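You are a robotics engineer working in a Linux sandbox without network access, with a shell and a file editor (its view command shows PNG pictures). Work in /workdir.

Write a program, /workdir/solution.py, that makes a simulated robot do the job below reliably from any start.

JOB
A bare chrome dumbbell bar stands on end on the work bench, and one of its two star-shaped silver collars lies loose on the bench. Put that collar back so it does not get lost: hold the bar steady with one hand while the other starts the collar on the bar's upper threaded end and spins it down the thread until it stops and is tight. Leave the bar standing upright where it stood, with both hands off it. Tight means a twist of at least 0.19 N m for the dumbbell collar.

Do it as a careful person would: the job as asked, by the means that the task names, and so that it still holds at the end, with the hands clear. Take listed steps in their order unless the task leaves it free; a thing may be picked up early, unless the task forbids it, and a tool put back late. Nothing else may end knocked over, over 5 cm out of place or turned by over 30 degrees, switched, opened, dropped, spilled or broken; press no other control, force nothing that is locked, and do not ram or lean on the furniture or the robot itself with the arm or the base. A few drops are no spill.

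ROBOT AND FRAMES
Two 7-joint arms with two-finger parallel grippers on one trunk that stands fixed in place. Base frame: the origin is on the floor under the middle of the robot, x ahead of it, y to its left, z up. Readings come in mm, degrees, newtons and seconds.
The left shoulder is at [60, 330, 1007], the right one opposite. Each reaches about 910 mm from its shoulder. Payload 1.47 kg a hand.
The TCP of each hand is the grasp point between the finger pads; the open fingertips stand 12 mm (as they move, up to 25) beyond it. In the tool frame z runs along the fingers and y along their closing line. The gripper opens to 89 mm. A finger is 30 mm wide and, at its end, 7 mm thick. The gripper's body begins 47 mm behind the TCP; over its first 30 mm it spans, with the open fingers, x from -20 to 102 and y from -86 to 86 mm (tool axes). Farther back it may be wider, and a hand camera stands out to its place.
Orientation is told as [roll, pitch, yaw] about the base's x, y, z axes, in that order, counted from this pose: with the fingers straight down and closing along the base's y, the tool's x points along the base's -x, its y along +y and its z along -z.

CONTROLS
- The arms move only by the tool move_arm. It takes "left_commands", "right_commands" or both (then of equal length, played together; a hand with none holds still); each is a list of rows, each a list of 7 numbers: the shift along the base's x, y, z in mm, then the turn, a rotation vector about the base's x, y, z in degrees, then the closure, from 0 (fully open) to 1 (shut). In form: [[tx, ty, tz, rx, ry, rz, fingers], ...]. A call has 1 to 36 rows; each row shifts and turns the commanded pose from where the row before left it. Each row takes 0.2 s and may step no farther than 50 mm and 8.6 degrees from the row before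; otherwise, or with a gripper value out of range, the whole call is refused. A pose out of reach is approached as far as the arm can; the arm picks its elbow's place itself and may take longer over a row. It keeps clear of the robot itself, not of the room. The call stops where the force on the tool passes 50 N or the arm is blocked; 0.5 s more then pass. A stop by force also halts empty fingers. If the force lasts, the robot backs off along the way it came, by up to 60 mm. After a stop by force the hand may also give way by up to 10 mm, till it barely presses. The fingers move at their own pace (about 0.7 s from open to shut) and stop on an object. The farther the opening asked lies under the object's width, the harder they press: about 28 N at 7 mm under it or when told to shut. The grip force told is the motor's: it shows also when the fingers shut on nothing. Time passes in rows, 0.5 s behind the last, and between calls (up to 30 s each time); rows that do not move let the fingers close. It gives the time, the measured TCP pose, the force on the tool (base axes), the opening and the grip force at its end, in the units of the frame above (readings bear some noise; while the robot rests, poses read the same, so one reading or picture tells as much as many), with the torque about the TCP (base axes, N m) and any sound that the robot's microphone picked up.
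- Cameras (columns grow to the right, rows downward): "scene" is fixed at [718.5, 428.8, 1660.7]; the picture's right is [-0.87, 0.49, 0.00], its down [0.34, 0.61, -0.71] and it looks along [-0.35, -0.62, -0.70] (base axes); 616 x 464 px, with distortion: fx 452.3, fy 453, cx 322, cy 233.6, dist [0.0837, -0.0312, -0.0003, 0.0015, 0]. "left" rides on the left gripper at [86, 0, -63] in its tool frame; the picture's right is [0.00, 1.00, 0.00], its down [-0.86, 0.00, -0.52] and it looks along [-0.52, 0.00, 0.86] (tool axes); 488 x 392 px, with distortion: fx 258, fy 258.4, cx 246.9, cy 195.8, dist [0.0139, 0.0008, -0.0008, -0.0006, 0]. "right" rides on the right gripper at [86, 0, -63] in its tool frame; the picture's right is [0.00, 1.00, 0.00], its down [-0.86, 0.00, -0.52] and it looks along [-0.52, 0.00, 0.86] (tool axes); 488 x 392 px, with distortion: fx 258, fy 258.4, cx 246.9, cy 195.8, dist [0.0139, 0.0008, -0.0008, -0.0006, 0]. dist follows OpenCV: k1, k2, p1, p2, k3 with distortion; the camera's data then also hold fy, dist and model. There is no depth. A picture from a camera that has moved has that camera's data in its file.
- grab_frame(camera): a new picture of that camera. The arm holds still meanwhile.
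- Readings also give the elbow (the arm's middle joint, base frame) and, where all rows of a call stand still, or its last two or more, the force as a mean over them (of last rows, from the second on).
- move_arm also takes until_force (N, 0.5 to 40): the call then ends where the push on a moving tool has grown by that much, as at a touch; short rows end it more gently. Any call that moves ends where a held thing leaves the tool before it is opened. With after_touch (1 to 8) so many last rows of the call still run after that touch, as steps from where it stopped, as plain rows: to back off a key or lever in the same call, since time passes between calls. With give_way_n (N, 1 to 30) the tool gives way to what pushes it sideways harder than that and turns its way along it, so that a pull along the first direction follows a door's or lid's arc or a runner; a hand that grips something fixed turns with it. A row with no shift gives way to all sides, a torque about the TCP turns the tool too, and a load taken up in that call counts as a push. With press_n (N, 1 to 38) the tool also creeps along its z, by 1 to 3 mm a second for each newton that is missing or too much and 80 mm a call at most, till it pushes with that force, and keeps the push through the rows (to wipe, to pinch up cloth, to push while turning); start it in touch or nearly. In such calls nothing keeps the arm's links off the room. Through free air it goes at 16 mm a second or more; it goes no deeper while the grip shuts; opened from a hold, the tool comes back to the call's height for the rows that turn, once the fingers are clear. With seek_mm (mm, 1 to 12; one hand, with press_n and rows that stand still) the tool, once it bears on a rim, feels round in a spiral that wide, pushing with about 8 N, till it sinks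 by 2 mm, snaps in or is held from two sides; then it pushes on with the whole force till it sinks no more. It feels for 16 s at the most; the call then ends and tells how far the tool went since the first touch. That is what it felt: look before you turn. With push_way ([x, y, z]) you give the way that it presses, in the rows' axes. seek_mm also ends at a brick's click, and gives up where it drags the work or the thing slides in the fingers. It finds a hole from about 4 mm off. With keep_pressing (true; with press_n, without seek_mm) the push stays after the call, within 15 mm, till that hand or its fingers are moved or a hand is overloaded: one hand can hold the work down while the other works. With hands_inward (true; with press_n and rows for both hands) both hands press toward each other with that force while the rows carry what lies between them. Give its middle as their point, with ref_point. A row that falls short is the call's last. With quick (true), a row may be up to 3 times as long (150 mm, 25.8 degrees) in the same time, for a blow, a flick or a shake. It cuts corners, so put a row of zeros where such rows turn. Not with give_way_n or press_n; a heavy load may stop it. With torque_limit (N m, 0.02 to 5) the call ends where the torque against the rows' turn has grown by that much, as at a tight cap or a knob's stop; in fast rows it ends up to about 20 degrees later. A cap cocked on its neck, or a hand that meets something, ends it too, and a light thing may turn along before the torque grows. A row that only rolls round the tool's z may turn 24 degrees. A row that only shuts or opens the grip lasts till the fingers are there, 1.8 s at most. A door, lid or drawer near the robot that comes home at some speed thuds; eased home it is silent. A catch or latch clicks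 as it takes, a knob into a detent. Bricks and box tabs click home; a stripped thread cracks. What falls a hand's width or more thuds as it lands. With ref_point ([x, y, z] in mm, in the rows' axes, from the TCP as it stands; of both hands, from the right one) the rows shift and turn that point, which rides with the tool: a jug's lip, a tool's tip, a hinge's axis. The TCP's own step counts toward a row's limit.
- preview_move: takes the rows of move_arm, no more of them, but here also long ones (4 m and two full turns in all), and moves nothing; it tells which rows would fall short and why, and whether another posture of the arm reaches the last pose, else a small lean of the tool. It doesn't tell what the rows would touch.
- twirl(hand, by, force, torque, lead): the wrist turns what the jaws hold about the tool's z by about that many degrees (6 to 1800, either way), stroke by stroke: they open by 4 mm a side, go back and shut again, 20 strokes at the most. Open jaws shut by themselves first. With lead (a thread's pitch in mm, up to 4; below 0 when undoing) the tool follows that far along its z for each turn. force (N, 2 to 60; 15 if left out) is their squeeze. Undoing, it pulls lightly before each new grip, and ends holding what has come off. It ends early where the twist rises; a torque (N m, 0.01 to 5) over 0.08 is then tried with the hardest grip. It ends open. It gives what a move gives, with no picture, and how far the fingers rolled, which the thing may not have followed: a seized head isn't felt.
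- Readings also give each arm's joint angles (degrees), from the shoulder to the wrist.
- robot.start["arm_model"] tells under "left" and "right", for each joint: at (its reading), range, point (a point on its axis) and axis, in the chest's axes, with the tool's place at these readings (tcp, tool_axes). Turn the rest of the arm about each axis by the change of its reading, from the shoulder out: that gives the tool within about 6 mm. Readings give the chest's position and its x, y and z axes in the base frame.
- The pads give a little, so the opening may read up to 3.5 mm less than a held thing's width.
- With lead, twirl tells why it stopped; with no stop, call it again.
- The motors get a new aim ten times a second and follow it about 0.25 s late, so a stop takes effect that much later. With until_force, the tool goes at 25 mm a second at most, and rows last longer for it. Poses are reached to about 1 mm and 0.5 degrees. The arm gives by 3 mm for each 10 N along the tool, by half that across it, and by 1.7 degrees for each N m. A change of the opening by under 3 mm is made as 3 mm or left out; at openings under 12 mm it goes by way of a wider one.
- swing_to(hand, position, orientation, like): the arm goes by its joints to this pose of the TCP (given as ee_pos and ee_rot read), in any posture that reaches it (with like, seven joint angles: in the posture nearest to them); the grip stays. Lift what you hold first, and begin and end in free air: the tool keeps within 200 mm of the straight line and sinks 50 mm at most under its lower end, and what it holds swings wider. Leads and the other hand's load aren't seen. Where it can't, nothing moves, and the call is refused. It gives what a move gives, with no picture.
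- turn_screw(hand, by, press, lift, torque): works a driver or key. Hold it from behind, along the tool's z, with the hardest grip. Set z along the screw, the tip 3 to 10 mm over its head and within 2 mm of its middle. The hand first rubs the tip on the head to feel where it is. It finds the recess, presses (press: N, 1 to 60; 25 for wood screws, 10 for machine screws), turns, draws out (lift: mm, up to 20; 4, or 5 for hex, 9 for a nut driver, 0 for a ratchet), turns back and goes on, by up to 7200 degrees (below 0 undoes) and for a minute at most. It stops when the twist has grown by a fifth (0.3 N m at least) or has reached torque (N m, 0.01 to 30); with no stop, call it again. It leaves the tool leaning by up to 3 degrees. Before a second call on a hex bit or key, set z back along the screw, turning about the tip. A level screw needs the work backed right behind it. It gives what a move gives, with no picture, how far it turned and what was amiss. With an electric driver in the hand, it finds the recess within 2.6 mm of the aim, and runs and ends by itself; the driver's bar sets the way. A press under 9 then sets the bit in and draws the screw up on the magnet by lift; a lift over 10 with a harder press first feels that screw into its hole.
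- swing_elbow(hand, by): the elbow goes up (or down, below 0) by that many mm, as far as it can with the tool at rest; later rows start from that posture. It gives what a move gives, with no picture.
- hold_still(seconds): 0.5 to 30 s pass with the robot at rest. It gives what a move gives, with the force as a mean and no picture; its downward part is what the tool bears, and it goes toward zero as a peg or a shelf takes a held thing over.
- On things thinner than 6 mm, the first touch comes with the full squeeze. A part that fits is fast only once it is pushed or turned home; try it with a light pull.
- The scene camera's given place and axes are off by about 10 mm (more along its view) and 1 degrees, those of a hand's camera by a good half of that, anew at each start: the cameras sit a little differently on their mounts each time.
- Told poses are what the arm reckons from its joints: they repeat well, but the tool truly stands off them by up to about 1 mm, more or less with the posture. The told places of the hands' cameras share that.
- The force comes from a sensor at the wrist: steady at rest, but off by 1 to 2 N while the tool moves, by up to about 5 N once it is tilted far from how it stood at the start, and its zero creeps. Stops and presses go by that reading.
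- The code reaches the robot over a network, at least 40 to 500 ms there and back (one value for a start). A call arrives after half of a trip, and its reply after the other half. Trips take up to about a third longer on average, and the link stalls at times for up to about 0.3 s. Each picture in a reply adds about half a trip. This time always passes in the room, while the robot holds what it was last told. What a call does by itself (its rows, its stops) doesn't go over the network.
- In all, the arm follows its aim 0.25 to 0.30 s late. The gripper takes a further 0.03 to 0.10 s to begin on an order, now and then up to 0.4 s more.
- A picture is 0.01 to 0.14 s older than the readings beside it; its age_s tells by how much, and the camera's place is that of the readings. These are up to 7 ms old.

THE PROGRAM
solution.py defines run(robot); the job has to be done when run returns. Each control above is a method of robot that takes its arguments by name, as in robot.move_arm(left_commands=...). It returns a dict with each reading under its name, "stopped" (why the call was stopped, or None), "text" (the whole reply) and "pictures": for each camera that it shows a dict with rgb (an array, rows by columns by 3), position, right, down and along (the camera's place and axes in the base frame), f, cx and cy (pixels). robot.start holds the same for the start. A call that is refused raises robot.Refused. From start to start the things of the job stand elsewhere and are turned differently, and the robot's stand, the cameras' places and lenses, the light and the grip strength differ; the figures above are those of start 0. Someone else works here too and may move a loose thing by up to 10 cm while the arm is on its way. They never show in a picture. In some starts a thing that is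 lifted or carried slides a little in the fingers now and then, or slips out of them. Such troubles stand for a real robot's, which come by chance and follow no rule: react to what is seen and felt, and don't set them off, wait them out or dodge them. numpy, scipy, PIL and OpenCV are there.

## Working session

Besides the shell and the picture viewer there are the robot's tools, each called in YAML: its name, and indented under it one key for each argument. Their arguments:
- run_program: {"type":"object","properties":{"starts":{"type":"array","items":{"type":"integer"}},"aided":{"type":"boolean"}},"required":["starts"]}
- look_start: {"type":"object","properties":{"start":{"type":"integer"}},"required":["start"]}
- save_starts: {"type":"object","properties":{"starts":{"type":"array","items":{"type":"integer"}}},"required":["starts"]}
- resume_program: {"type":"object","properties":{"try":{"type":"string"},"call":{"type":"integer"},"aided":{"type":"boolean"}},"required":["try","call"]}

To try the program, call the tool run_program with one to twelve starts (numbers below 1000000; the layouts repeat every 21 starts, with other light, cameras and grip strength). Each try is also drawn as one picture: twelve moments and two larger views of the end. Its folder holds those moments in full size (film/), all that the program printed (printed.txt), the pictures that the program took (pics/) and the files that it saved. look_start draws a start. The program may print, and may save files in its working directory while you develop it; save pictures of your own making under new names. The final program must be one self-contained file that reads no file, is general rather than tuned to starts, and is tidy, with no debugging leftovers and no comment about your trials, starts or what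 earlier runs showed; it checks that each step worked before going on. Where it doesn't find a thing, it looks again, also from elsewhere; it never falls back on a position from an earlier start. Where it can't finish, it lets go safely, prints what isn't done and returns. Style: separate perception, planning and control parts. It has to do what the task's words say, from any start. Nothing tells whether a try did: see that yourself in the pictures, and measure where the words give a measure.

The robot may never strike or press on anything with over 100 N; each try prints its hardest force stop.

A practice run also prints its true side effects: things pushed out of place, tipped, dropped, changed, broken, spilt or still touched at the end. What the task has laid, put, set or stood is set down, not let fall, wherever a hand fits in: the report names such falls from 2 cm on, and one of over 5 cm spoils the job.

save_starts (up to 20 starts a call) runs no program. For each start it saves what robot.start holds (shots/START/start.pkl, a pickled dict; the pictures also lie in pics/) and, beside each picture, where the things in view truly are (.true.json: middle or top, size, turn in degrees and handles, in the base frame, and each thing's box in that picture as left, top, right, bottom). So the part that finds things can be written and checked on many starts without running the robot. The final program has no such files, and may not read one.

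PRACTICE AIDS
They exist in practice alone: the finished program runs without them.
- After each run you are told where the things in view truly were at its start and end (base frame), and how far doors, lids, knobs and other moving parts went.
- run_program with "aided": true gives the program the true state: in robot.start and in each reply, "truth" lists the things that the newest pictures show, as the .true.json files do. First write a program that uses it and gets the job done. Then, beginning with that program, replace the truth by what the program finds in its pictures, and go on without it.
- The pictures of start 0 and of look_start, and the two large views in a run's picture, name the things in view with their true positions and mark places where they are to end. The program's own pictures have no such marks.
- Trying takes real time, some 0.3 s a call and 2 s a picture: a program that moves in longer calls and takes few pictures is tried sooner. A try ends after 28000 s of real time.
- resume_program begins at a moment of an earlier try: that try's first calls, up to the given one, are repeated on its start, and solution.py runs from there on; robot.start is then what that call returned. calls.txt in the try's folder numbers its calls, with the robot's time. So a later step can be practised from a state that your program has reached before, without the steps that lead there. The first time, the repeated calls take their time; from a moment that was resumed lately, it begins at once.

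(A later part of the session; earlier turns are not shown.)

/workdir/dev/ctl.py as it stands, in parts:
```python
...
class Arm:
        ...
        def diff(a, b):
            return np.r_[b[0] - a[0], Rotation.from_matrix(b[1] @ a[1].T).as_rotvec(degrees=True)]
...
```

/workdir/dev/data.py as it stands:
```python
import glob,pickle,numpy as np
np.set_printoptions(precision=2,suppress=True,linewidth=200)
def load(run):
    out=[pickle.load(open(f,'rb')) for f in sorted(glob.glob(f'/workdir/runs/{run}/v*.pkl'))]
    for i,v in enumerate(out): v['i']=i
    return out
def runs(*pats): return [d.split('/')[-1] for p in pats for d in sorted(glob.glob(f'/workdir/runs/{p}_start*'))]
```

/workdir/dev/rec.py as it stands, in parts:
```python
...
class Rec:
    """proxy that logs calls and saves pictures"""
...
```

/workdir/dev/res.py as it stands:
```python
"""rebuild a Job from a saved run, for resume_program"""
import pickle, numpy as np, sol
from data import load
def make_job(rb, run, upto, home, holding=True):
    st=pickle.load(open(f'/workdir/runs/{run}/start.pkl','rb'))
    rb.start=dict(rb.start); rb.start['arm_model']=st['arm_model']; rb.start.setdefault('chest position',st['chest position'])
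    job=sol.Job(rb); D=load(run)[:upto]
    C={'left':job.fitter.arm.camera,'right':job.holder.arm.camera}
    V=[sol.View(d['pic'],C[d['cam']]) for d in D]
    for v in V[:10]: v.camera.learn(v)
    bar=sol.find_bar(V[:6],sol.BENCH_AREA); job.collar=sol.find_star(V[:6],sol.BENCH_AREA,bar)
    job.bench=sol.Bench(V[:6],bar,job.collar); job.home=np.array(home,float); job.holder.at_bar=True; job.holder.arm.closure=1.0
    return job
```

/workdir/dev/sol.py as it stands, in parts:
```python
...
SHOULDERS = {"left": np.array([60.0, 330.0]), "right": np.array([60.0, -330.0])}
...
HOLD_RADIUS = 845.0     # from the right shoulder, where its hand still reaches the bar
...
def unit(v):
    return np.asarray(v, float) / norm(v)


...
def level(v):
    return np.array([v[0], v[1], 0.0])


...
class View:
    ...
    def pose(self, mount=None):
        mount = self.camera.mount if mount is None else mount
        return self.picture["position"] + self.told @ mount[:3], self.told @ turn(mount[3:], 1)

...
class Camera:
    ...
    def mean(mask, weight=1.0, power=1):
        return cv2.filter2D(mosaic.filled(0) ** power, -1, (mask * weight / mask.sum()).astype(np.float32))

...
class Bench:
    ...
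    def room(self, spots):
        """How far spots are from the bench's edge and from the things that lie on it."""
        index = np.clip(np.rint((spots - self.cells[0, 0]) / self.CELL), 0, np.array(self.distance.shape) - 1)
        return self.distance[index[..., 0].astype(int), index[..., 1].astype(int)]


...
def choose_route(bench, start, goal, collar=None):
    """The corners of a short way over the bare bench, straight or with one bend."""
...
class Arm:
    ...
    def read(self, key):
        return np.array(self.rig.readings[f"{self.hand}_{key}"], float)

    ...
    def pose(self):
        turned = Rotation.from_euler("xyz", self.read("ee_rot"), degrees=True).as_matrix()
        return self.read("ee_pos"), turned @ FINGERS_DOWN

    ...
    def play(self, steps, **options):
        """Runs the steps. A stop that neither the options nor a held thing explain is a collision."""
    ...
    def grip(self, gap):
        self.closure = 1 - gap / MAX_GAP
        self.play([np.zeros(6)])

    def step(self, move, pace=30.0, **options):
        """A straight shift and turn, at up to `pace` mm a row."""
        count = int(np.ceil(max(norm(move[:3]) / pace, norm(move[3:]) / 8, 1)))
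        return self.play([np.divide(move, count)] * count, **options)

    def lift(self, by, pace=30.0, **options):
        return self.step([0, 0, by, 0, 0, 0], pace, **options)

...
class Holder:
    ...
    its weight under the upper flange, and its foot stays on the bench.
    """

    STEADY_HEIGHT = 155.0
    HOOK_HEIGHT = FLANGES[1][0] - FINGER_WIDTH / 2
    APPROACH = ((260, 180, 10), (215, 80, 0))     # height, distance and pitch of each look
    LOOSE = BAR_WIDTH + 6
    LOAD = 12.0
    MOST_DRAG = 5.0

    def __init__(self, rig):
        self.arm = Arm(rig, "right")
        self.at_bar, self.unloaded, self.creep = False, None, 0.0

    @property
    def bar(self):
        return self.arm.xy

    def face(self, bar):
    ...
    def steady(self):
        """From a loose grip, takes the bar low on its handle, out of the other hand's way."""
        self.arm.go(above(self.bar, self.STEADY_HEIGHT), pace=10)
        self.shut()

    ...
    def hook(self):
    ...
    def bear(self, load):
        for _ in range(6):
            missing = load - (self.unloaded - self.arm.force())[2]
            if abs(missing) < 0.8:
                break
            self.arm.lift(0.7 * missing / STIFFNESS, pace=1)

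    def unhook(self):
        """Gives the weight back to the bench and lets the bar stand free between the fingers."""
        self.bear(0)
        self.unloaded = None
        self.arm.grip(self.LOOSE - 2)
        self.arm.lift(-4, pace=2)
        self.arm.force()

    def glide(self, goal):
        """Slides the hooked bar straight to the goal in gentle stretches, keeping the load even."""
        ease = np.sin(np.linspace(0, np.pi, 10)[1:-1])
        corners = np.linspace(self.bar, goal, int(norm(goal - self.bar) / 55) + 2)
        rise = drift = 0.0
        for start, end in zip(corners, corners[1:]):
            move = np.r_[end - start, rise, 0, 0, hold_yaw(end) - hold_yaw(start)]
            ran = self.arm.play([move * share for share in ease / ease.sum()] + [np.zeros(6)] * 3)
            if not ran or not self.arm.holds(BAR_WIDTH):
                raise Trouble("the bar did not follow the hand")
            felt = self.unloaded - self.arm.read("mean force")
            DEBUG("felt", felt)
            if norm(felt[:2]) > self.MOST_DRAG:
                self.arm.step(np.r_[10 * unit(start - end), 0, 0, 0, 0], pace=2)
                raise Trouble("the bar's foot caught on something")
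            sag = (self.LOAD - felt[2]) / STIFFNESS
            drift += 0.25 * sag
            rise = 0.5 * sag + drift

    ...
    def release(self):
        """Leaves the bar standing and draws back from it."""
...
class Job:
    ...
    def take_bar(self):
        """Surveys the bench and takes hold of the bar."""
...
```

```bash
cd /workdir/dev; cat rec.py; cat exp.py | head -80; cat sm.py; ls ../runs | tail -5; sed -n 1,12p ../runs/037_start34/log.txt | cut -c1-420
```

```text
import pickle, numpy as np
np.set_printoptions(precision=1,suppress=True,linewidth=200)
class Rec:
    """proxy that logs calls and saves pictures"""
    def __init__(s,robot,verbose=False):
        s._r=robot; s.start=robot.start; s.Refused=robot.Refused; s.last=robot.start; s.n=0; s.k=0; s.verbose=verbose
        s.tag=''; s.log=open('log.txt','w'); s.truth={}; s._t(robot.start)
        pickle.dump({k:v for k,v in robot.start.items()},open('start.pkl','wb'))
    def _t(s,r):
        for t in r.get('truth',[]):
            if t['name']=='lower dumbbell': s.truth['bar']=t
            elif t['name']=='dumbbell collar' and abs(t['centre'][2]-830)>3: s.truth['collar']=t
    def note(s,*a):
        print(*a); print('#',*a,file=s.log,flush=True)
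    def __getattr__(s,name):
        f=getattr(s._r,name)
        def g(**k):
            try: r=f(**k)
            except s.Refused as e:
                print(s.n,name,'REFUSED',e,file=s.log,flush=True); raise
            s.n+=1; s._t(r)
            if name=='grab_frame':
                cam=k['camera']
                pickle.dump({'pic':r['pictures'][cam],'cam':cam,'tag':s.tag,'truth':dict(s.truth),'state':{a:b for a,b in s.last.items() if a not in('pictures','arm_model')}},open(f'v{s.k:02d}.pkl','wb'))
                print(s.n,f'grab {cam} v{s.k:02d} {s.tag}',file=s.log,flush=True); s.k+=1
            elif 'left_ee_pos' in r:
                s.last=r
                hs=[h for h in('left','right') if h+'_commands' in k or k.get('hand')==h] or ['left','right']
                o={a:b for a,b in k.items() if not a.endswith('commands') and a not in('position','orientation','like','hand')}
                for h in hs:
                    print(s.n,name[:5],len(k.get(h+'_commands',[])),o or '',f"t={r['t']} {h[0]} p={r[h+'_ee_pos']} F={r.get(h+'_mean force',r[h+'_ft_force'])} T={r[h+'_ft_torque']} gap={r[h+'_finger_gap']} g={r[h+'_grasp_force']} q={[round(v) for v in r[h+'_joint angles']]}",file=s.log)
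                if r.get('stopped'): print('    STOPPED',r['stopped'][:90],file=s.log)
                ex=[l[:160] for l in r['text'].split('\n') if l and not l.startswith(('left_','right_','t:','chest','left joints','right joints','stopped in'))]
                if ex: print('    ',ex,file=s.log)
                tr=[(a,b['centre'],b['yaw'],b['tilt']) for a,b in s.truth.items()]
                if tr!=s.__dict__.get('tr'): print('     truth',tr,file=s.log)
                s.tr=tr; s.log.flush()
            return r
        return g
import sys
sys.path.insert(0,'/workdir/dev')
import sol, numpy as np
from sol import *
from rec import Rec
from res import make_job
def setup(robot,run,upto,home):
    rb=Rec(robot)
    sol.DEBUG=lambda *a: print('#',*a,file=rb.log,flush=True)
    job=make_job(rb,run,upto,home)
    return rb,job
def T(rb):
    c=rb.truth.get('collar',{}); b=rb.truth.get('bar',{})
    return c.get('centre'),c.get('yaw'),c.get('tilt'),'bar',b.get('centre'),b.get('tilt')
import sys,re,glob,numpy as np
from data import runs
for run in runs(*sys.argv[1:]):
    t=open(f'/workdir/runs/{run}/log.txt').read(); L=t.split('\n')
    ev=[]; bars=[]; last=None
    for i,l in enumerate(L):
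        if 'STOPPED' in l and 'held thing' in l:
            z=float(re.search(r'p=\[.*?, .*?, (.*?)\]',L[i-1])[1])-760; p=re.search(r'p=\[(.*?), (.*?),',L[i-1])
            nx=[re.search(r"collar', \[(.*?), (.*?), (.*?)\], .*?, (\d+)",x) for x in L[i:i+40] if "'collar'" in x][:3]
            m=nx[-1] if nx else None
            ev.append(f"slip@{z:.0f}"+(f">{np.hypot(float(m[1])-float(p[1]),float(m[2])-float(p[2])):.0f}mm/{m[4]}" if m else ''))
        elif 'STOPPED' in l and not('as was asked' in l or 'amount asked' in l): ev.append('STOP:'+l[20:80])
        elif 'REFUSED' in l: ev.append(l[:80])
        elif l.startswith('# pull'): ev.append('pull%.0f'%float(l.split()[-1]))
        elif l.startswith('# tip'): ev.append('tip')
        elif l.startswith('# torque'): ev.append(l.split()[-1][1:])
        m=re.search(r"\('bar', \[(.*?), (.*?), (.*?)\], .*?, (\d+)",l)
        if m: bars.append([float(x) for x in m.groups()])
    bars=np.array(bars if bars else [[0,0,0,0]]); felt=np.array([[float(x) for x in re.search(r'\[(.*)\]',l)[1].split()] for l in L if l.startswith('# felt')] or [[0,0,0]])
    q=np.array([[float(x) for x in m.split(',')] for m in re.findall(r' l p=.*q=\[(.*?)\]',t)])
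    print(run,f"rounds {t.count('# spots')} slides {sum('until_force' in l and '2.5' in l[:40] for l in L)} tilt {bars[:,3].max():.0f} zmax {bars[:,2].max():.0f} load {felt[:,2].min():.1f}-{felt[:,2].max():.1f} drag {np.hypot(*felt.T[:2]).max():.1f} J3 {q[:,2].min():.0f}..{q[:,2].max():.0f} |",' '.join(ev))
037_start34
037_start38
038_start34
039_start34
040_start34
1 move_ 27  t=6.2 l p=[460.8, 357.8, 1323.5] F=[-0.2, 0.3, 0.8] T=[0.04, -0.01, 0.02] gap=88.8 g=0.1 q=[4, -34, -19, 110, 34, 69, -25]
     truth [('bar', [628.0, -250.0, 940.0], -86.0, 0)]
2 move_ 1  t=7.0 l p=[460.9, 357.7, 1324.4] F=[0.1, 0.2, 0.5] T=[0.03, 0.01, 0.0] gap=88.8 g=0.1 q=[4, -34, -19, 109, 34, 69, -25]
3 grab left v00 
4 move_ 7  t=9.6 l p=[439.2, 189.8, 1219.1] F=[0.1, 0.4, 0.2] T=[-0.05, 0.03, -0.01] gap=88.8 g=0.1 q=[-19, -53, 27, 133, 31, 49, 40]
5 grab left v01 
6 move_ 14  t=13.4 l p=[516.1, 151.9, 1319.0] F=[0.0, 0.4, 0.5] T=[0.01, -0.02, -0.01] gap=88.8 g=0.1 q=[17, -14, -6, 90, 27, 73, -65]
7 grab left v02 
8 move_ 9  t=16.2 l p=[461.1, 358.0, 1325.2] F=[0.0, 0.2, 0.3] T=[0.02, -0.03, 0.0] gap=88.8 g=0.0 q=[-2, -33, -16, 109, 38, 70, -27]
9 move_ 26  t=22.1 r p=[445.1, -387.9, 1323.4] F=[0.4, 0.0, -0.4] T=[0.05, 0.01, 0.04] gap=88.8 g=0.2 q=[16, -42, -26, 113, 19, 62, -14]
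10 move_ 1  t=23.0 r p=[446.4, -387.6, 1323.1] F=[0.3, -0.1, 0.1] T=[0.03, 0.06, 0.03] gap=88.8 g=0.0 q=[17, -42, -26, 113, 19, 62, -14]
11 grab right v03 
```

```bash
cd /workdir/dev; cp sol.py sol037.py; cat > /workdir/solution.py <<'EOF'
import sys
sys.path.insert(0,'/workdir/dev')
import sol, numpy as np
from sol import *
from rec import Rec
def run(robot):
    rb=Rec(robot)
    sol.DEBUG=lambda *a: print('#',*a,file=rb.log,flush=True)
    job=Job(rb); job.take_bar(); h=job.holder; arm=h.arm
    rng=np.random.default_rng(int(job.home[0]))
    spots=job.bench.cells[::3,::3].reshape(-1,2)
    reach=norm(spots-SHOULDERS['right'],axis=1)
    spots=spots[(job.bench.room(spots)>55)&(reach>500)&(reach<HOLD_RADIUS)&(norm(spots-job.collar,axis=1)>100)&(spots[:,1]<120)]
    C=lambda: np.array(rb.truth['bar']['centre'][:2])
    for i in range(15):
        v='ABC'[i%3]
        d=norm(spots-h.bar,axis=1); goal=rng.permutation(spots[(d>70)&(d<160)])[0]
        route=choose_route(job.bench,h.bar,goal,job.collar)
        h.hook(); h.bear(h.LOAD)
        for g in route:
            way=unit(g-h.bar); h.glide(g)
        if v=='B':
            arm.step(np.r_[-3.5*way,0,0,0,0],pace=1)
        if v=='C':
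            rows=[];at=0
            for a in (-8,6.5,-5,3.5,-2,0):
                rows+=[np.r_[(a-at)/4*way,0,0,0,0]]*4+[np.zeros(6)]; at=a
            arm.play(rows)
        h.bear(0); h.unloaded=None
        c0=C(); arm.grip(h.LOOSE-2); cs=[C()]
        arm.lift(-3,pace=0.1); cs.append(C())
        for k in range(3):
            arm.play([np.zeros(6)]); cs.append(C())
        ahead=arm.pose[1][:2,2]; c=np.array([-ahead[1],ahead[0]])
        print(v,'way along %.1f'%(way@ahead),'lean along way',np.round((c0-np.mean(cs[-3:],axis=0))@way,1),'across',np.round((c0-np.mean(cs[-3:],axis=0))@[-way[1],way[0]],1),[(x-c0).astype(int).tolist() for x in cs],'off',np.round((cs[-1]-h.bar)@ahead,1))
        h.steady()
    h.release()
EOF
```

```text
(no output)
```

run_program:
  starts: [34,5]
  aided: true

```text
start 34: the program ran to its end; ended at 723 s after 411 calls; force stops 0; side effects: none; picture: runs/041_start34/film.png
truly, at the start (base frame, mm): lower dumbbell middle [628.0, -250.0, 940.0], turned -86.0 degrees
truly, at the end (base frame, mm): lower dumbbell middle [638.0, -329.0, 940.0], turned -92.0 degrees; dumbbell collar middle [638.0, -329.0, 830.0], turned -92.0 degrees
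truly, parts that move: backup disc case lid turns from 0 (shut) to 170 (open) degrees: -0 at the start, -0 to -0 on the way, -0 at the end; desk fan speed dial turns from 0 (shut) to 120 (open) degrees: 0 at the start, 0 to 0 on the way, 0 at the end; desk fan vanes turns from 0 (shut) to 180 (open) degrees: -0 at the start, -0 to -0 on the way, -0 at the end
A way along 0.5 lean along way 2.0 across 0.4 [[1, -1], [-2, 0], [-2, 0], [-2, 0], [-2, 0]] off -0.4
B way along -0.8 lean along way 0.0 across 0.0 [[0, 0], [0, 0], [0, 0], [0, 0], [0, 0]] off -0.0
C way along 0.6 lean along way 0.0 across 0.0 [[0, 0], [0, 0], [0, 0], [0, 0], [0, 0]] off -0.3
A way along -0.0 lean along way 1.4 across 0.3 [[0, -1], [-1, 1], [-1, 1], [-1, 1], [-1, 1]] off -1.7
B way along -0.8 lean along way -1.0 across 0.1 [[1, -1], [-1, 0], [-1, 0], [-1, 0], [-1, 0]] off -2.9
C way along 1.0 lean along way 1.8 across 0.8 [[-1, 1], [-1, -3], [-1, -1], [-1, -2], [-1, -2]] off -5.3
A way along -1.0 lean along way 0.0 across 0.0 [[1, -2], [0, 0], [0, 0], [0, 0], [0, 0]] off -3.9
B way along 0.8 lean along way 0.2 across -1.0 [[0, -2], [-1, 0], [-1, 0], [-1, 0], [-1, 0]] off -3.4
C way along 0.9 lean along way 1.3 across -0.6 [[-1, -1], [-1, -1], [-1, -1], [-1, -1], [-1, -1]] off -4.9
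A way along -0.4 lean along way 0.1 across -1.0 [[-2, 1], [0, -1], [0, -1], [0, -1], [0, -1]] off -5.3
B way along -0.5 lean along way 0.0 across 0.0 [[2, -1], [0, 0], [0, 0], [0, 0], [0, 0]] off -5.4
C way along 0.9 lean along way 1.0 across -0.2 [[-1, 0], [-1, 0], [-1, 0], [-1, 0], [-1, 0]] off -7.6
A way along -0.3 lean along way 1.0 across 0.2 [[-1, 1], [1, 0], [1, 0], [1, 0], [1, 0]] off -6.8
B way along 0.8 lean along way 0.9 across -0.3 [[1, -1], [-1, 0], [-1, 0], [-1, 0], [-1, 0]] off -6.6
C way along -1.0 lean along way 0.0 across 0.0 [[1, -1], [0, 0], [0, 0], [0, 0], [0, 0]] off -5.8

start 5: the program ran to its end; ended at 768 s after 437 calls; force stops 0; side effects: none; picture: runs/041_start5/film.png
truly, at the start (base frame, mm): lower dumbbell middle [610.0, -227.0, 940.0], turned -135.0 degrees
truly, at the end (base frame, mm): lower dumbbell middle [719.0, -375.0, 940.0], turned -156.0 degrees; dumbbell collar middle [719.0, -375.0, 830.0], turned -156.0 degrees; mug middle [900.0, -640.0, 807.0], turned -90.0 degrees; rechargeable cell middle [929.0, -511.0, 767.0], turned -55.0 degrees; duster middle [944.0, -285.0, 761.0], its own corners [[833.0, -405.0, 761.0], [1049.0, -399.0, 763.0], [1046.0, -181.0, 764.0], [831.0, -185.0, 762.0]], 100% lying open; rechargeable cell middle [1000.0, -483.0, 767.0], turned 12.0 degrees
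truly, parts that move: backup disc case lid turns from 0 (shut) to 170 (open) degrees: -0 at the start, -0 to -0 on the way, -0 at the end; desk fan vanes turns from 0 (shut) to 180 (open) degrees: -0 at the start, -0 to -0 on the way, -0 at the end; desk fan speed dial turns from 0 (shut) to 120 (open) degrees: 0 at the start, 0 to 0 on the way, 0 at the end; mix disc case lid turns from 0 (shut) to 170 (open) degrees: -0 at the start, -0 to -0 on the way, -0 at the end
A way along 0.8 lean along way 2.3 across -0.5 [[1, -1], [-2, 0], [-2, 0], [-2, 0], [-3, 0]] off 0.9
B way along 1.0 lean along way 1.7 across -1.4 [[-2, -1], [-2, -1], [-2, -1], [-2, -1], [-2, -1]] off -0.6
C way along 0.7 lean along way 1.0 across -0.0 [[0, -1], [-1, 0], [-1, 0], [-1, 0], [-1, 0]] off -1.8
A way along -0.3 lean along way 0.0 across 0.0 [[-1, 1], [0, 0], [0, 0], [0, 0], [0, 0]] off -2.3
B way along -0.9 lean along way -0.8 across 0.6 [[2, -1], [-1, 0], [-1, 0], [-1, 0], [-1, 0]] off -2.8
C way along 0.9 lean along way 0.1 across -1.0 [[-1, 0], [-1, 0], [-1, 0], [-1, 0], [-1, 0]] off -3.3
A way along 0.2 lean along way 1.3 across -0.5 [[2, -1], [-1, 1], [-1, 1], [-1, 1], [-1, 1]] off -4.1
B way along -1.0 lean along way -0.5 across 0.9 [[1, 0], [-1, 0], [-1, 0], [-1, 0], [-1, 0]] off -4.8
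C way along -0.6 lean along way 1.0 across -0.1 [[0, 1], [0, 1], [0, 1], [0, 1], [0, 1]] off -3.8
A way along -0.4 lean along way 0.0 across 0.0 [[0, 0], [0, 0], [0, 0], [0, 0], [0, 0]] off -3.8
B way along -0.4 lean along way 0.0 across 0.0 [[0, 0], [0, 0], [0, 0], [0, 0], [0, 0]] off -3.9
C way along 1.0 lean along way 0.8 across -0.6 [[-1, 0], [-1, 0], [-1, 0], [-1, 0], [-1, 0]] off -5.0
A way along 0.5 lean along way -0.4 across -0.9 [[-2, 2], [-1, 0], [-1, 0], [-1, 0], [-1, 0]] off -6.0
B way along -0.9 lean along way 0.3 across -1.0 [[1, 0], [1, 0], [1, 0], [1, 0], [1, 0]] off -5.6
C way along 0.3 lean along way 0.8 across 0.6 [[-2, 1], [-1, 0], [-1, 0], [-1, 0], [-1, 0]] off -6.2
```

```bash
cd /workdir/runs; awk '$1>=55 && $1<=80 || /truth|felt/' 037_start34/log.txt | awk '/^5[5-9] /{f=1} f' | sed -e 's/q=\[.*//' | head -60 | cut -c1-230
```

```text
55 hold_ 0 {'seconds': 0.5} t=103.3 l p=[617.6, 379.6, 1179.3] F=[0.1, 0.06, 0.19] T=[-0.04, 0.01, 0.0] gap=88.8 g=0.1 
55 hold_ 0 {'seconds': 0.5} t=103.3 r p=[628.4, -251.2, 994.2] F=[-0.36, -0.35, -0.14] T=[0.09, 0.01, 0.11] gap=23.9 g=27.9 
56 move_ 3  t=104.5 r p=[628.0, -251.1, 994.2] F=[0.7, -0.6, -8.6] T=[0.1, -0.15, 0.14] gap=23.9 g=27.6 
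57 hold_ 0 {'seconds': 0.5} t=105.8 l p=[617.9, 379.5, 1179.2] F=[0.09, 0.07, 0.21] T=[-0.02, 0.0, 0.01] gap=88.8 g=0.2 
57 hold_ 0 {'seconds': 0.5} t=105.8 r p=[628.3, -251.1, 994.2] F=[0.64, -0.49, -11.78] T=[0.07, -0.05, 0.11] gap=23.9 g=27.5 
58 move_ 11  t=108.6 r p=[626.8, -201.1, 994.1] F=[0.37, -1.17, -13.14] T=[-0.01, -0.01, 0.13] gap=23.5 g=28.1 
     truth [('bar', [627.0, -201.0, 940.0], -82.0, 1), ('collar', [720.0, 353.0, 769.0], 0.0, 0)]
# felt [-0.1  0.6 12.7]
59 move_ 11  t=111.5 r p=[625.4, -150.9, 994.0] F=[0.04, -1.1, -13.27] T=[-0.02, 0.04, 0.07] gap=23.5 g=27.6 
     truth [('bar', [626.0, -150.0, 940.0], -79.0, 0), ('collar', [720.0, 353.0, 769.0], 0.0, 0)]
# felt [ 0.3  0.6 12.8]
60 move_ 11  t=114.4 r p=[624.0, -100.1, 994.4] F=[0.22, -0.78, -13.27] T=[-0.01, -0.01, 0.07] gap=23.5 g=27.7 
     truth [('bar', [624.0, -100.0, 940.0], -77.0, 1), ('collar', [720.0, 353.0, 769.0], 0.0, 0)]
# felt [ 0.1  0.2 12.8]
61 move_ 11  t=117.3 r p=[623.2, -50.8, 994.2] F=[-0.63, -2.52, -8.68] T=[-0.32, 0.2, 0.03] gap=23.5 g=27.9 
     truth [('bar', [623.0, -51.0, 940.0], -74.0, 1), ('collar', [720.0, 353.0, 769.0], 0.0, 0)]
# felt [0.9 2.  8.3]
62 move_ 11  t=120.2 r p=[621.4, -0.8, 994.1] F=[-0.07, -2.0, -11.13] T=[-0.2, 0.02, 0.07] gap=23.5 g=28.0 
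     truth [('bar', [622.0, -1.0, 940.0], -72.0, 1), ('collar', [720.0, 353.0, 769.0], 0.0, 0)]
# felt [ 0.4  1.5 10.7]
63 move_ 11  t=123.0 r p=[620.0, 49.8, 994.2] F=[0.35, -0.83, -11.22] T=[0.01, 0.01, 0.07] gap=23.5 g=28.0 
     truth [('bar', [620.0, 50.0, 940.0], -71.0, 1), ('collar', [720.0, 353.0, 769.0], 0.0, 0)]
# felt [-0.   0.3 10.8]
64 move_ 11  t=125.9 r p=[618.4, 100.2, 994.5] F=[-0.07, -1.51, -12.01] T=[-0.05, 0.04, 0.04] gap=23.5 g=27.7 
     truth [('bar', [618.0, 100.0, 940.0], -70.0, 1), ('collar', [720.0, 353.0, 769.0], 0.0, 0)]
# felt [ 0.4  1.  11.6]
65 move_ 11  t=128.8 r p=[617.0, 149.9, 994.4] F=[0.05, -1.09, -11.93] T=[-0.05, 0.04, 0.05] gap=23.5 g=28.2 
     truth [('bar', [617.0, 150.0, 940.0], -70.0, 1), ('collar', [720.0, 353.0, 769.0], 0.0, 0)]
# felt [ 0.2  0.6 11.5]
66 move_ 11  t=131.7 r p=[615.8, 200.0, 994.2] F=[-0.02, -2.01, -11.97] T=[-0.12, 0.07, 0.06] gap=23.5 g=28.4 
     truth [('bar', [616.0, 200.0, 940.0], -70.0, 1), ('collar', [720.0, 353.0, 769.0], 0.0, 0)]
# felt [ 0.3  1.5 11.6]
67 hold_ 0 {'seconds': 0.5} t=132.8 l p=[617.8, 379.7, 1179.2] F=[-0.09, 0.23, 0.23] T=[-0.03, -0.01, 0.0] gap=88.8 g=0.0 
67 hold_ 0 {'seconds': 0.5} t=132.8 r p=[615.9, 199.9, 994.2] F=[-0.3, -1.83, -11.96] T=[-0.11, 0.08, 0.06] gap=23.5 g=28.0 
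68 move_ 3  t=134.1 r p=[615.6, 200.2, 994.2] F=[-0.4, -2.3, -9.8] T=[-0.21, 0.12, 0.06] gap=23.5 g=28.1 
69 hold_ 0 {'seconds': 0.5} t=135.2 l p=[617.8, 379.6, 1179.2] F=[-0.09, 0.24, 0.27] T=[-0.04, -0.02, 0.0] gap=88.8 g=0.0 
69 hold_ 0 {'seconds': 0.5} t=135.2 r p=[615.6, 200.2, 994.2] F=[-0.39, -2.28, -9.85] T=[-0.21, 0.09, 0.07] gap=23.5 g=27.5 
70 move_ 3  t=136.5 r p=[615.9, 200.4, 994.2] F=[-0.8, -2.8, -0.8] T=[-0.29, 0.24, 0.11] gap=23.5 g=27.9 
71 hold_ 0 {'seconds': 0.5} t=137.7 l p=[617.6, 379.6, 1179.3] F=[-0.07, 0.22, 0.22] T=[-0.03, -0.01, 0.0] gap=88.8 g=0.1 
71 hold_ 0 {'seconds': 0.5} t=137.7 r p=[615.7, 200.5, 994.2] F=[-0.72, -2.93, -0.73] T=[-0.27, 0.18, 0.1] gap=23.5 g=27.6 
72 move_ 1  t=138.7 r p=[615.8, 200.3, 993.9] F=[0.04, -1.75, -2.21] T=[0.05, 0.01, 0.07] gap=29.2 g=0.1 
     truth [('bar', [614.0, 200.0, 940.0], -70.0, 1), ('collar', [720.0, 353.0, 769.0], 0.0, 0)]
73 move_ 2  t=139.8 r p=[616.2, 201.0, 991.1] F=[0.2, -0.4, -0.2] T=[0.03, 0.03, 0.06] gap=29.6 g=0.1 
     truth [('bar', [614.0, 196.0, 940.0], -70.0, 0), ('collar', [720.0, 353.0, 769.0], 0.0, 0)]
74 hold_ 0 {'seconds': 0.5} t=141.0 l p=[617.6, 379.7, 1179.3] F=[-0.07, 0.25, 0.25] T=[-0.03, 0.0, 0.0] gap=88.8 g=0.2 
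74 hold_ 0 {'seconds': 0.5} t=141.0 r p=[616.3, 200.8, 990.9] F=[0.16, -0.55, -0.21] T=[0.04, 0.03, 0.08] gap=29.6 g=0.1 
     truth [('bar', [615.0, 181.0, 940.0], -70.0, 5), ('collar', [720.0, 353.0, 769.0], 0.0, 0)]
75 move_ 8  t=143.3 r p=[616.1, 200.1, 914.1] F=[-0.5, -3.3, 1.4] T=[0.1, -0.06, 0.04] gap=29.6 g=0.4 
     truth [('bar', [616.0, 166.0, 939.0], -70.0, 10), ('collar', [720.0, 353.0, 769.0], 0.0, 0)]
76 move_ 1  t=144.3 r p=[615.2, 202.7, 914.7] F=[1.13, 0.53, -0.48] T=[0.64, -0.11, 0.11] gap=13.7 g=24.8 
     truth [('bar', [608.0, 168.0, 940.0], -62.0, 9), ('collar', [720.0, 353.0, 769.0], 0.0, 0)]
77 move_ 1  t=145.4 r p=[615.6, 200.7, 914.9] F=[0.12, -0.71, -1.27] T=[0.25, -0.02, 0.07] gap=30.4 g=0.0 
     truth [('bar', [608.0, 167.0, 940.0], -62.0, 9), ('collar', [720.0, 353.0, 769.0], 0.0, 0)]
78 move_ 7  t=147.5 r p=[615.6, 200.7, 974.6] F=[0.1, -1.2, -0.7] T=[0.07, 0.02, 0.06] gap=30.4 g=0.2 
     truth [('bar', [614.0, 173.0, 940.0], -62.0, 7), ('collar', [720.0, 353.0, 769.0], 0.0, 0)]
79 move_ 1  t=148.7 r p=[615.6, 200.4, 974.8] F=[0.23, -1.35, -0.59] T=[0.09, 0.03, 0.07] gap=88.8 g=0.1 
     truth [('bar', [614.0, 172.0, 940.0], -62.0, 7), ('collar', [720.0, 353.0, 769.0], 0.0, 0)]
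80 move_ 10  t=151.5 r p=[580.5, 55.0, 972.6] F=[0.9, 0.5, -11.3] T=[0.61, 0.08, 0.15] gap=88.8 g=0.0 
     truth [('bar', [592.0, 33.0, 937.0], -62.0, 15), ('collar', [720.0, 353.0, 769.0], 0.0, 0)]
     truth [('bar', [581.0, -18.0, 981.0], -62.0, 11), ('collar', [720.0, 353.0, 769.0], 0.0, 0)]
```

```bash
cd /workdir/runs; for r in 038 039 040; do echo $r; cat ${r}_start34/printed.txt | cut -c1-200 | head -24; done
```

```text
038
start pos 0.1 0.2 F -2.46 0.21 -0.4 push -1.12 -0.09 [([616.0, 200.0, 940.0], 1)]
-1 pos -0.8 0.2 F -2.05 0.03 0.3 push -1.03 -0.19 [([616.0, 200.0, 940.0], 1)]
-1 pos -2.0 0.1 F -1.02 0.06 0.4 push -0.60 -0.23 [([615.0, 199.0, 940.0], 1)]
-1 pos -2.2 0.2 F -0.76 -0.04 0.2 push -0.54 -0.23 [([615.0, 198.0, 940.0], 1)]
-1 pos -3.2 -0.0 F 0.30 0.59 -0.1 push -0.13 0.27 [([615.0, 198.0, 940.0], 0)]
-1 pos -4.1 -0.5 F 0.61 1.00 0.2 push 0.00 0.59 [([615.0, 197.0, 940.0], 0)]
-1 pos -4.9 -0.0 F 1.08 0.98 0.2 push -0.07 0.58 [([615.0, 196.0, 940.0], 0)]
-1 pos -6.0 0.3 F 1.69 0.76 0.2 push 0.22 0.65 [([615.0, 196.0, 940.0], 0)]
-1 pos -7.1 -0.4 F 2.38 1.14 0.1 push 0.79 0.72 [([615.0, 195.0, 940.0], 1)]
-1 pos -7.7 -0.1 F 2.17 0.64 0.2 push 0.71 0.34 [([615.0, 194.0, 940.0], 1)]
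-1 pos -8.6 -0.1 F 2.27 0.11 0.1 push 0.76 -0.16 [([614.0, 194.0, 940.0], 1)]
-1 pos -9.5 -0.6 F 2.75 0.79 0.2 push 0.92 0.27 [([615.0, 193.0, 940.0], 1)]
-1 pos -10.5 -0.4 F 2.91 0.56 0.0 push 0.50 0.28 [([614.0, 192.0, 940.0], 1)]
1 pos -9.8 -0.1 F 2.04 0.31 -0.2 push 0.02 -0.02 [([614.0, 193.0, 940.0], 1)]
1 pos -9.2 -0.1 F 1.69 0.20 -0.2 push 0.14 -0.08 [([614.0, 193.0, 940.0], 1)]
1 pos -8.0 -0.0 F 1.14 0.78 -0.3 push 0.16 0.53 [([614.0, 194.0, 940.0], 1)]
1 pos -7.4 0.1 F 0.84 0.66 -0.2 push 0.30 0.44 [([615.0, 194.0, 940.0], 1)]
1 pos -6.3 -0.2 F -0.05 0.99 -0.0 push 0.33 0.61 [([615.0, 195.0, 940.0], 0)]
1 pos -6.3 -0.2 F -0.06 0.98 -0.1 push 0.34 0.65 [([615.0, 195.0, 940.0], 0)]
1 pos -4.9 -0.1 F -2.07 1.14 0.7 push -0.81 0.80 [([615.0, 196.0, 940.0], 0)]
1 pos -4.6 0.3 F -2.44 0.74 0.8 push -1.07 0.69 [([615.0, 197.0, 940.0], 0)]
1 pos -3.8 -0.3 F -2.26 0.65 1.1 push -0.65 0.32 [([615.0, 197.0, 940.0], 0)]
1 pos -2.5 -0.1 F -2.22 1.12 1.3 push -0.43 0.86 [([616.0, 198.0, 940.0], 1)]
1 pos -1.3 -0.5 F -2.32 0.38 1.3 push -0.69 0.13 [([616.0, 199.0, 940.0], 1)]
039
138.7 [615.7, 200.3, 994.3] [0.3, -1.3, -2.2] [0.05, 0.01, 0.07] [([614.0, 200.0, 940.0], 1, -70.0), ([614.0, 198.0, 830.0], 1, -70.0)]
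139.8 [616.2, 201.1, 991.0] [0.2, -0.4, -0.3] [0.04, 0.03, 0.07] [([614.0, 197.0, 940.0], 0, -70.0), ([614.0, 197.0, 830.0], 0, -70.0)]
141.0 [616.3, 200.9, 990.8] [0.3, -0.6, -0.2] [0.04, 0.03, 0.08] [([615.0, 181.0, 940.0], 5, -70.0), ([615.0, 190.0, 831.0], 5, -70.0)]
142.1 [616.3, 200.9, 990.8] [0.2, -0.6, -0.3] [0.04, 0.03, 0.07] [([615.0, 181.0, 940.0], 5, -70.0), ([615.0, 190.0, 831.0], 5, -70.0)]
143.3 [616.3, 200.9, 990.8] [0.3, -0.6, -0.3] [0.03, 0.03, 0.08] [([615.0, 181.0, 940.0], 5, -70.0), ([615.0, 190.0, 831.0], 5, -70.0)]
144.4 [616.3, 200.9, 990.8] [0.2, -0.7, -0.3] [0.05, 0.03, 0.07] [([615.0, 181.0, 940.0], 5, -70.0), ([615.0, 190.0, 831.0], 5, -70.0)]
145.6 [616.3, 200.9, 990.8] [0.2, -0.7, -0.1] [0.03, 0.04, 0.08] [([615.0, 181.0, 940.0], 5, -70.0), ([615.0, 190.0, 831.0], 5, -70.0)]
146.8 [616.3, 200.9, 990.8] [0.3, -0.6, -0.2] [0.03, 0.03, 0.08] [([615.0, 181.0, 940.0], 5, -70.0), ([615.0, 190.0, 831.0], 5, -70.0)]
040
138.7 [615.7, 200.3, 994.3] [0.3, -1.3, -2.2] [0.05, 0.01, 0.07] [([614.0, 200.0, 940.0], 1, -70.0), ([614.0, 198.0, 830.0], 1, -70.0)]
145.4 [615.6, 201.2, 992.2] [0.2, -0.5, -0.1] [0.02, 0.04, 0.06] [([614.0, 197.0, 940.0], 0, -70.0), ([614.0, 197.0, 830.0], 0, -70.0)]
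146.6 [615.6, 201.1, 992.2] [0.1, -0.6, -0.1] [0.02, 0.03, 0.06] [([614.0, 197.0, 940.0], 0, -70.0), ([614.0, 197.0, 830.0], 0, -70.0)]
147.7 [615.6, 201.2, 992.2] [0.2, -0.5, -0.1] [0.02, 0.03, 0.07] [([614.0, 197.0, 940.0], 0, -70.0), ([614.0, 197.0, 830.0], 0, -70.0)]
148.9 [615.6, 201.1, 992.2] [0.1, -0.6, -0.1] [0.02, 0.04, 0.07] [([614.0, 197.0, 940.0], 0, -70.0), ([614.0, 197.0, 830.0], 0, -70.0)]
```

```bash
cd /workdir/dev; python rock.py 030 035 036 037 2>&1 | cut -c1-160
```

```text
unhook 74 amplitude percentiles [0.87 1.99 3.17 4.73 6.91]
   037_start34 71 [  0   0  -4 -19 -33] [ 0  2  1 -3 -8] [1, 1, 0, 5, 10]
   035_start21 76 [ 0  0 -3 -8 -6] [ 0  1  0 -2  0] [2, 2, 1, 1, 0]
   037_start38 316 [0 1 5 7 3] [ 0 -2  1  0  0] [1, 1, 1, 1, 0]
   035_start110 82 [ 0 -1 -4 -5 -5] [ 0 -1 -1  1  1] [1, 2, 1, 0, 0]
   035_start25 72 [ 0 -1  0 -5 -4] [0 2 2 0 0] [1, 1, 1, 0, 0]
   035_start23 106 [ 0  0 -4 -4 -5] [0 0 0 0 0] [2, 2, 0, 0, 0]
   030_start16 71 [ 0  0 -5 -4 -4] [ 0  2  0 -1  0] [1, 1, 1, 0, 0]
   030_start13 113 [ 0  0 -5 -5 -5] [ 0  2 -2 -1 -1] [1, 2, 0, 0, 0]
   035_start24 92 [ 0  0 -4 -3 -4] [ 0 -2  1 -1  0] [1, 2, 0, 0, 0]
hook 74 amplitude percentiles [0.12 0.5  0.99 1.65 2.88]
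   030_start11 245 [ 0 -4  0  0  0] [0 1 0 0 0] [0, 1, 0, 0, 0]
   037_start32 25 [ 0 -4  0  0  0] [0 1 0 0 0] [0, 1, 0, 0, 0]
   037_start38 295 [0 3 0 0 0] [0 1 0 0 0] [0, 1, 0, 0, 0]
   037_start32 362 [ 0 -3  0  0  0] [0 1 0 0 0] [0, 1, 0, 0, 0]
   035_start23 448 [ 0 -2  0  0  0] [ 0 -4  0  0  0] [0, 1, 0, 0, 0]
   030_start16 240 [ 0 -2  0  0  0] [0 0 0 0 0] [0, 1, 0, 0, 0]
   037_start32 312 [0 2 1 1 1] [ 0 -1 -1 -1 -1] [0, 0, 0, 0, 0]
   035_start21 277 [ 0 -2  0  0  0] [ 0 -1  0  0  0] [0, 1, 0, 0, 0]
   030_start11 25 [ 0  1 -1 -1 -1] [0 1 2 2 2] [1, 1, 0, 0, 0]
release 26 amplitude percentiles [0.34 0.67 0.83 1.39 2.56]
   037_start38 321 [0 3 0 0] [0 1 0 0] [0, 1, 0, 0]
   036_start25 396 [ 0  2 -1 -1] [ 0 -3  2  2] [1, 2, 0, 0]
   030_start11 280 [ 0 -1 -1 -1] [0 3 4 3] [1, 0, 0, 0]
   036_start28 623 [ 0 -1 -1 -1] [0 3 3 6] [1, 0, 0, 1]
   035_start22 305 [ 0 -1 -1 -1] [0 2 2 2] [1, 0, 0, 0]
   035_start21 308 [ 0 -1  0  0] [0 0 0 0] [0, 0, 0, 0]
   030_start10 294 [0 1 0 1] [0 2 1 2] [1, 0, 0, 0]
   030_start7 287 [ 0 -1 -1 -1] [0 1 1 1] [0, 0, 0, 0]
   035_start27 400 [ 0 -1  0  0] [ 0 -1  1 -1] [0, 0, 0, 0]
```

```bash
cd /workdir/runs; show(){ awk -v a=$2 -v b=$3 '/^[0-9]+ /{f=($1>=a&&$1<=b)} f' $1/log.txt | grep -v ' l p=' | sed -e 's/q=\[.*//' | cut -c1-200; echo; }; show 037_start32 21 29; show 030_start11 243 249; show 037_start38 290 298; show 037_start38 312 324;  grep -n ' r p=' 030_start11/log.txt | awk '$1 ~ /:2[0-4][0-9]$/' | tail -3 | cut -c1-200
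```

```text
21 grab right v07 
# fit 124 [ 821.6 -139.8] 0.51
22 move_ 6  t=54.5 r p=[822.0, -139.7, 973.1] F=[0.9, 1.4, -1.9] T=[0.08, -0.2, -0.09] gap=88.8 g=0.1 
23 move_ 1  t=56.1 r p=[821.9, -139.9, 973.6] F=[0.75, 1.13, -1.99] T=[0.09, -0.21, -0.08] gap=32.9 g=0.0 
24 move_ 6  t=58.5 r p=[821.2, -140.0, 915.8] F=[0.7, 1.4, -2.1] T=[0.11, -0.23, -0.09] gap=32.9 g=0.0 
25 move_ 1  t=59.9 r p=[820.8, -139.5, 915.3] F=[-0.12, 1.32, -1.83] T=[0.07, -0.18, -0.05] gap=23.7 g=27.6 
     truth [('bar', [824.0, -137.0, 940.0], 98.0, 0), ('collar', [620.0, 100.0, 769.0], 0.0, 0)]
     truth [('bar', [824.0, -136.0, 940.0], 98.0, 0), ('collar', [620.0, 100.0, 769.0], 0.0, 0)]

243 hold_ 0 {'seconds': 0.5} t=481.0 r p=[514.4, -13.0, 913.7] F=[-0.51, -0.94, 1.68] T=[-0.24, -0.09, -0.4] gap=23.2 g=27.3 
244 hold_ 0 {'seconds': 0.5} t=482.1 r p=[514.4, -13.0, 913.7] F=[-0.34, -1.09, 1.66] T=[-0.3, -0.11, -0.42] gap=23.2 g=27.3 
245 hold_ 0 {'seconds': 0.5} t=483.2 r p=[514.4, -13.0, 913.7] F=[-0.18, -1.19, 1.63] T=[-0.29, -0.24, -0.36] gap=23.2 g=27.6 
# torque 0.44
     truth [('bar', [514.0, -12.0, 940.0], 131.0, 0), ('collar', [514.0, -12.0, 1050.0], -87.0, 0)]
     truth [('bar', [514.0, -12.0, 940.0], 132.0, 0), ('collar', [514.0, -12.0, 1050.0], -87.0, 0)]

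290 move_ 4  t=574.8 r p=[575.3, -165.2, 975.7] F=[-1.6, -0.3, -0.9] T=[0.12, -0.02, -0.21] gap=88.8 g=0.2 
291 grab right v21 
# fit 124 [595.1 -87.7] 0.55
292 move_ 6  t=577.3 r p=[594.4, -87.0, 974.3] F=[-1.9, -0.8, -1.2] T=[0.17, -0.03, -0.24] gap=88.8 g=0.1 
293 move_ 1  t=578.6 r p=[594.6, -87.3, 974.7] F=[-1.88, -0.49, -1.28] T=[0.14, -0.02, -0.23] gap=32.9 g=0.2 
294 move_ 6  t=580.6 r p=[595.1, -87.7, 914.4] F=[-1.9, -0.6, -1.3] T=[0.18, -0.02, -0.24] gap=32.9 g=0.1 
295 move_ 1  t=581.7 r p=[594.7, -87.7, 914.7] F=[-2.9, -0.42, -0.97] T=[0.2, 0.07, -0.24] gap=23.2 g=27.5 
296 move_ 1  t=582.9 r p=[595.2, -88.2, 914.8] F=[-2.32, -0.39, -1.22] T=[0.18, -0.02, -0.25] gap=30.8 g=0.1 
     truth [('bar', [595.0, -83.0, 940.0], -32.0, 1), ('collar', [595.0, -81.0, 1050.0], -24.0, 1)]
297 move_ 8  t=585.2 r p=[595.5, -87.8, 988.8] F=[-1.9, -0.3, -1.3] T=[0.17, -0.02, -0.26] gap=30.8 g=0.0 
     truth [('bar', [595.0, -86.0, 940.0], -32.0, 0), ('collar', [595.0, -86.0, 1050.0], -24.0, 0)]
298 hold_ 0 {'seconds': 0.5} t=586.4 r p=[595.6, -88.0, 988.7] F=[-1.92, -0.23, -1.34] T=[0.18, -0.03, -0.25] gap=30.8 g=0.0 

312 move_ 1  t=603.9 r p=[595.0, -88.1, 993.5] F=[-2.3, -0.3, -12.7] T=[0.21, 0.05, -0.24] gap=23.2 g=28.1 
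313 move_ 11  t=606.9 r p=[591.4, -112.1, 993.8] F=[-1.69, 1.62, -12.4] T=[0.52, -0.05, -0.28] gap=23.2 g=28.2 
     truth [('bar', [592.0, -109.0, 940.0], -31.0, 1), ('collar', [592.0, -111.0, 1050.0], -23.0, 1)]
# felt [-0.2 -1.9 11.1]
314 hold_ 0 {'seconds': 0.5} t=608.1 r p=[591.4, -112.1, 993.8] F=[-1.65, 1.53, -12.54] T=[0.51, -0.04, -0.22] gap=23.2 g=28.2 
315 move_ 3  t=609.5 r p=[591.4, -112.3, 993.8] F=[-1.6, 1.7, -1.3] T=[0.49, 0.03, -0.22] gap=23.2 g=27.7 
316 hold_ 0 {'seconds': 0.5} t=610.7 r p=[591.3, -112.3, 993.8] F=[-1.79, 1.82, -1.23] T=[0.46, -0.01, -0.28] gap=23.2 g=28.2 
     truth [('bar', [592.0, -110.0, 940.0], -31.0, 1), ('collar', [592.0, -111.0, 1050.0], -23.0, 1)]
317 move_ 1  t=611.9 r p=[591.2, -112.3, 993.5] F=[-2.03, 0.8, -3.16] T=[0.22, -0.02, -0.25] gap=28.8 g=0.1 
     truth [('bar', [594.0, -110.0, 940.0], -31.0, 1), ('collar', [595.0, -112.0, 1050.0], -23.0, 1)]
318 move_ 2  t=613.0 r p=[591.6, -113.0, 988.8] F=[-1.7, -0.1, -1.3] T=[0.16, -0.02, -0.24] gap=28.8 g=0.0 
     truth [('bar', [592.0, -105.0, 940.0], -31.0, 1), ('collar', [592.0, -104.0, 1050.0], -23.0, 1)]
319 hold_ 0 {'seconds': 0.5} t=614.2 r p=[591.5, -112.8, 989.2] F=[-1.78, -0.16, -1.19] T=[0.13, -0.02, -0.26] gap=28.8 g=0.0 
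     truth [('bar', [594.0, -103.0, 940.0], -31.0, 1), ('collar', [595.0, -101.0, 1050.0], -23.0, 1)]
320 move_ 8  t=616.6 r p=[591.1, -112.7, 914.8] F=[-1.7, -0.3, -1.2] T=[0.15, -0.01, -0.23] gap=28.8 g=0.0 
     truth [('bar', [593.0, -107.0, 940.0], -31.0, 0), ('collar', [593.0, -107.0, 1050.0], -23.0, 0)]
321 move_ 1  t=617.9 r p=[591.1, -112.4, 915.6] F=[-2.06, -0.29, 0.09] T=[0.18, 0.06, -0.22] gap=23.2 g=27.5 
322 move_ 1  t=619.1 r p=[591.3, -112.7, 914.7] F=[-1.86, -0.19, -0.68] T=[0.16, -0.02, -0.27] gap=30.8 g=0.1 
     truth [('bar', [593.0, -104.0, 940.0], -31.0, 1), ('collar', [592.0, -102.0, 1050.0], -23.0, 1)]
323 move_ 7  t=621.3 r p=[591.0, -112.9, 975.6] F=[-1.7, -0.1, -1.2] T=[0.18, -0.02, -0.24] gap=30.8 g=0.0 
     truth [('bar', [593.0, -107.0, 940.0], -31.0, 0), ('collar', [593.0, -107.0, 1050.0], -23.0, 0)]
324 move_ 1  t=622.6 r p=[590.9, -112.7, 975.3] F=[-1.68, -0.18, -1.34] T=[0.18, -0.02, -0.25] gap=88.3 g=0.0 

419:243 hold_ 0 {'seconds': 0.5} t=481.0 r p=[514.4, -13.0, 913.7] F=[-0.51, -0.94, 1.68] T=[-0.24, -0.09, -0.4] gap=23.2 g=27.3 q=[8, 29, 2, 122, 98, 85, -151]
421:244 hold_ 0 {'seconds': 0.5} t=482.1 r p=[514.4, -13.0, 913.7] F=[-0.34, -1.09, 1.66] T=[-0.3, -0.11, -0.42] gap=23.2 g=27.3 q=[8, 29, 2, 122, 98, 85, -151]
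423:245 hold_ 0 {'seconds': 0.5} t=483.2 r p=[514.4, -13.0, 913.7] F=[-0.18, -1.19, 1.63] T=[-0.29, -0.24, -0.36] gap=23.2 g=27.6 q=[8, 29, 2, 122, 98, 85, -151]
```

```bash
cd /workdir/dev; python - <<'EOF'
s=open('sol.py').read()
old=s[s.index('    def unhook(self):'):s.index('    def glide(self, goal):')]
new='''    def unhook(self):
        """Gives the weight back to the bench and lets the bar stand free between the fingers.

        The foot trails the hand, and a bar that is let go aslant may rock over. So a shuffle that
        dies away first brings the foot under the grip, and then the fingers leave the flange slowly.
        """
        ahead = np.r_[unit(level(self.arm.pose[1][:, 2])), 0, 0, 0]
        self.arm.play([by * share * ahead for by in np.diff(self.SHUFFLE) for share in (0.15, 0.35, 0.35, 0.15, 0)])
        self.bear(0)
        self.unloaded = None
        self.arm.grip(self.LOOSE - 2)
        self.arm.lift(-3, pace=0.1)

'''
s=s.replace(old,new)
s=s.replace('''    MOST_DRAG = 5.0
''','''    MOST_DRAG = 5.0
    SHUFFLE = (0, -8, 6.5, -5, 3.5, -2, 0)
''')
open('sol.py','w').write(s)
EOF
cat > /workdir/solution.py <<'EOF'
import sys
sys.path.insert(0,'/workdir/dev')
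import sol, numpy as np
from sol import *
from rec import Rec
def run(robot):
    rb=Rec(robot)
    sol.DEBUG=lambda *a: print('#',*a,file=rb.log,flush=True)
    job=Job(rb); job.take_bar(); h=job.holder; arm=h.arm
    rng=np.random.default_rng(int(job.home[0]))
    spots=job.bench.cells[::3,::3].reshape(-1,2)
    reach=norm(spots-SHOULDERS['right'],axis=1)
    spots=spots[(job.bench.room(spots)>50)&(reach>500)&(reach<HOLD_RADIUS)&(norm(spots-job.collar,axis=1)>100)]
    C=lambda: np.array(rb.truth['bar']['centre'][:2])
    for i in range(10):
        d=norm(spots-h.bar,axis=1); ok=(d>200)&((spots[:,1]>100) if i%2==0 else (spots[:,1]<0))
        goal=rng.permutation(spots[ok if ok.any() else d>100])[0]
        route=choose_route(job.bench,h.bar,goal,job.collar)
        h.hook(); h.bear(h.LOAD)
        for g in route:
            way=unit(g-h.bar); h.glide(g)
        lag=C()-h.bar
        cs=[]
        play=arm.play
        def spy(*a,**k):
            r=play(*a,**k); cs.append(C()); return r
        arm.play=spy
        h.unhook()
        for k in range(2): arm.play([np.zeros(6)])
        arm.play=play
        ahead=arm.pose[1][:2,2]; c=np.array([-ahead[1],ahead[0]])
        print(h.bar.round(),'way along %.1f'%(way@ahead),'along',[round((x-cs[-1])@ahead) for x in cs],'across',[round((x-cs[-1])@c) for x in cs],'off',np.round((cs[-1]-h.bar)@ahead,1))
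        h.steady()
    h.release()
EOF
```

```text
(no output)
```

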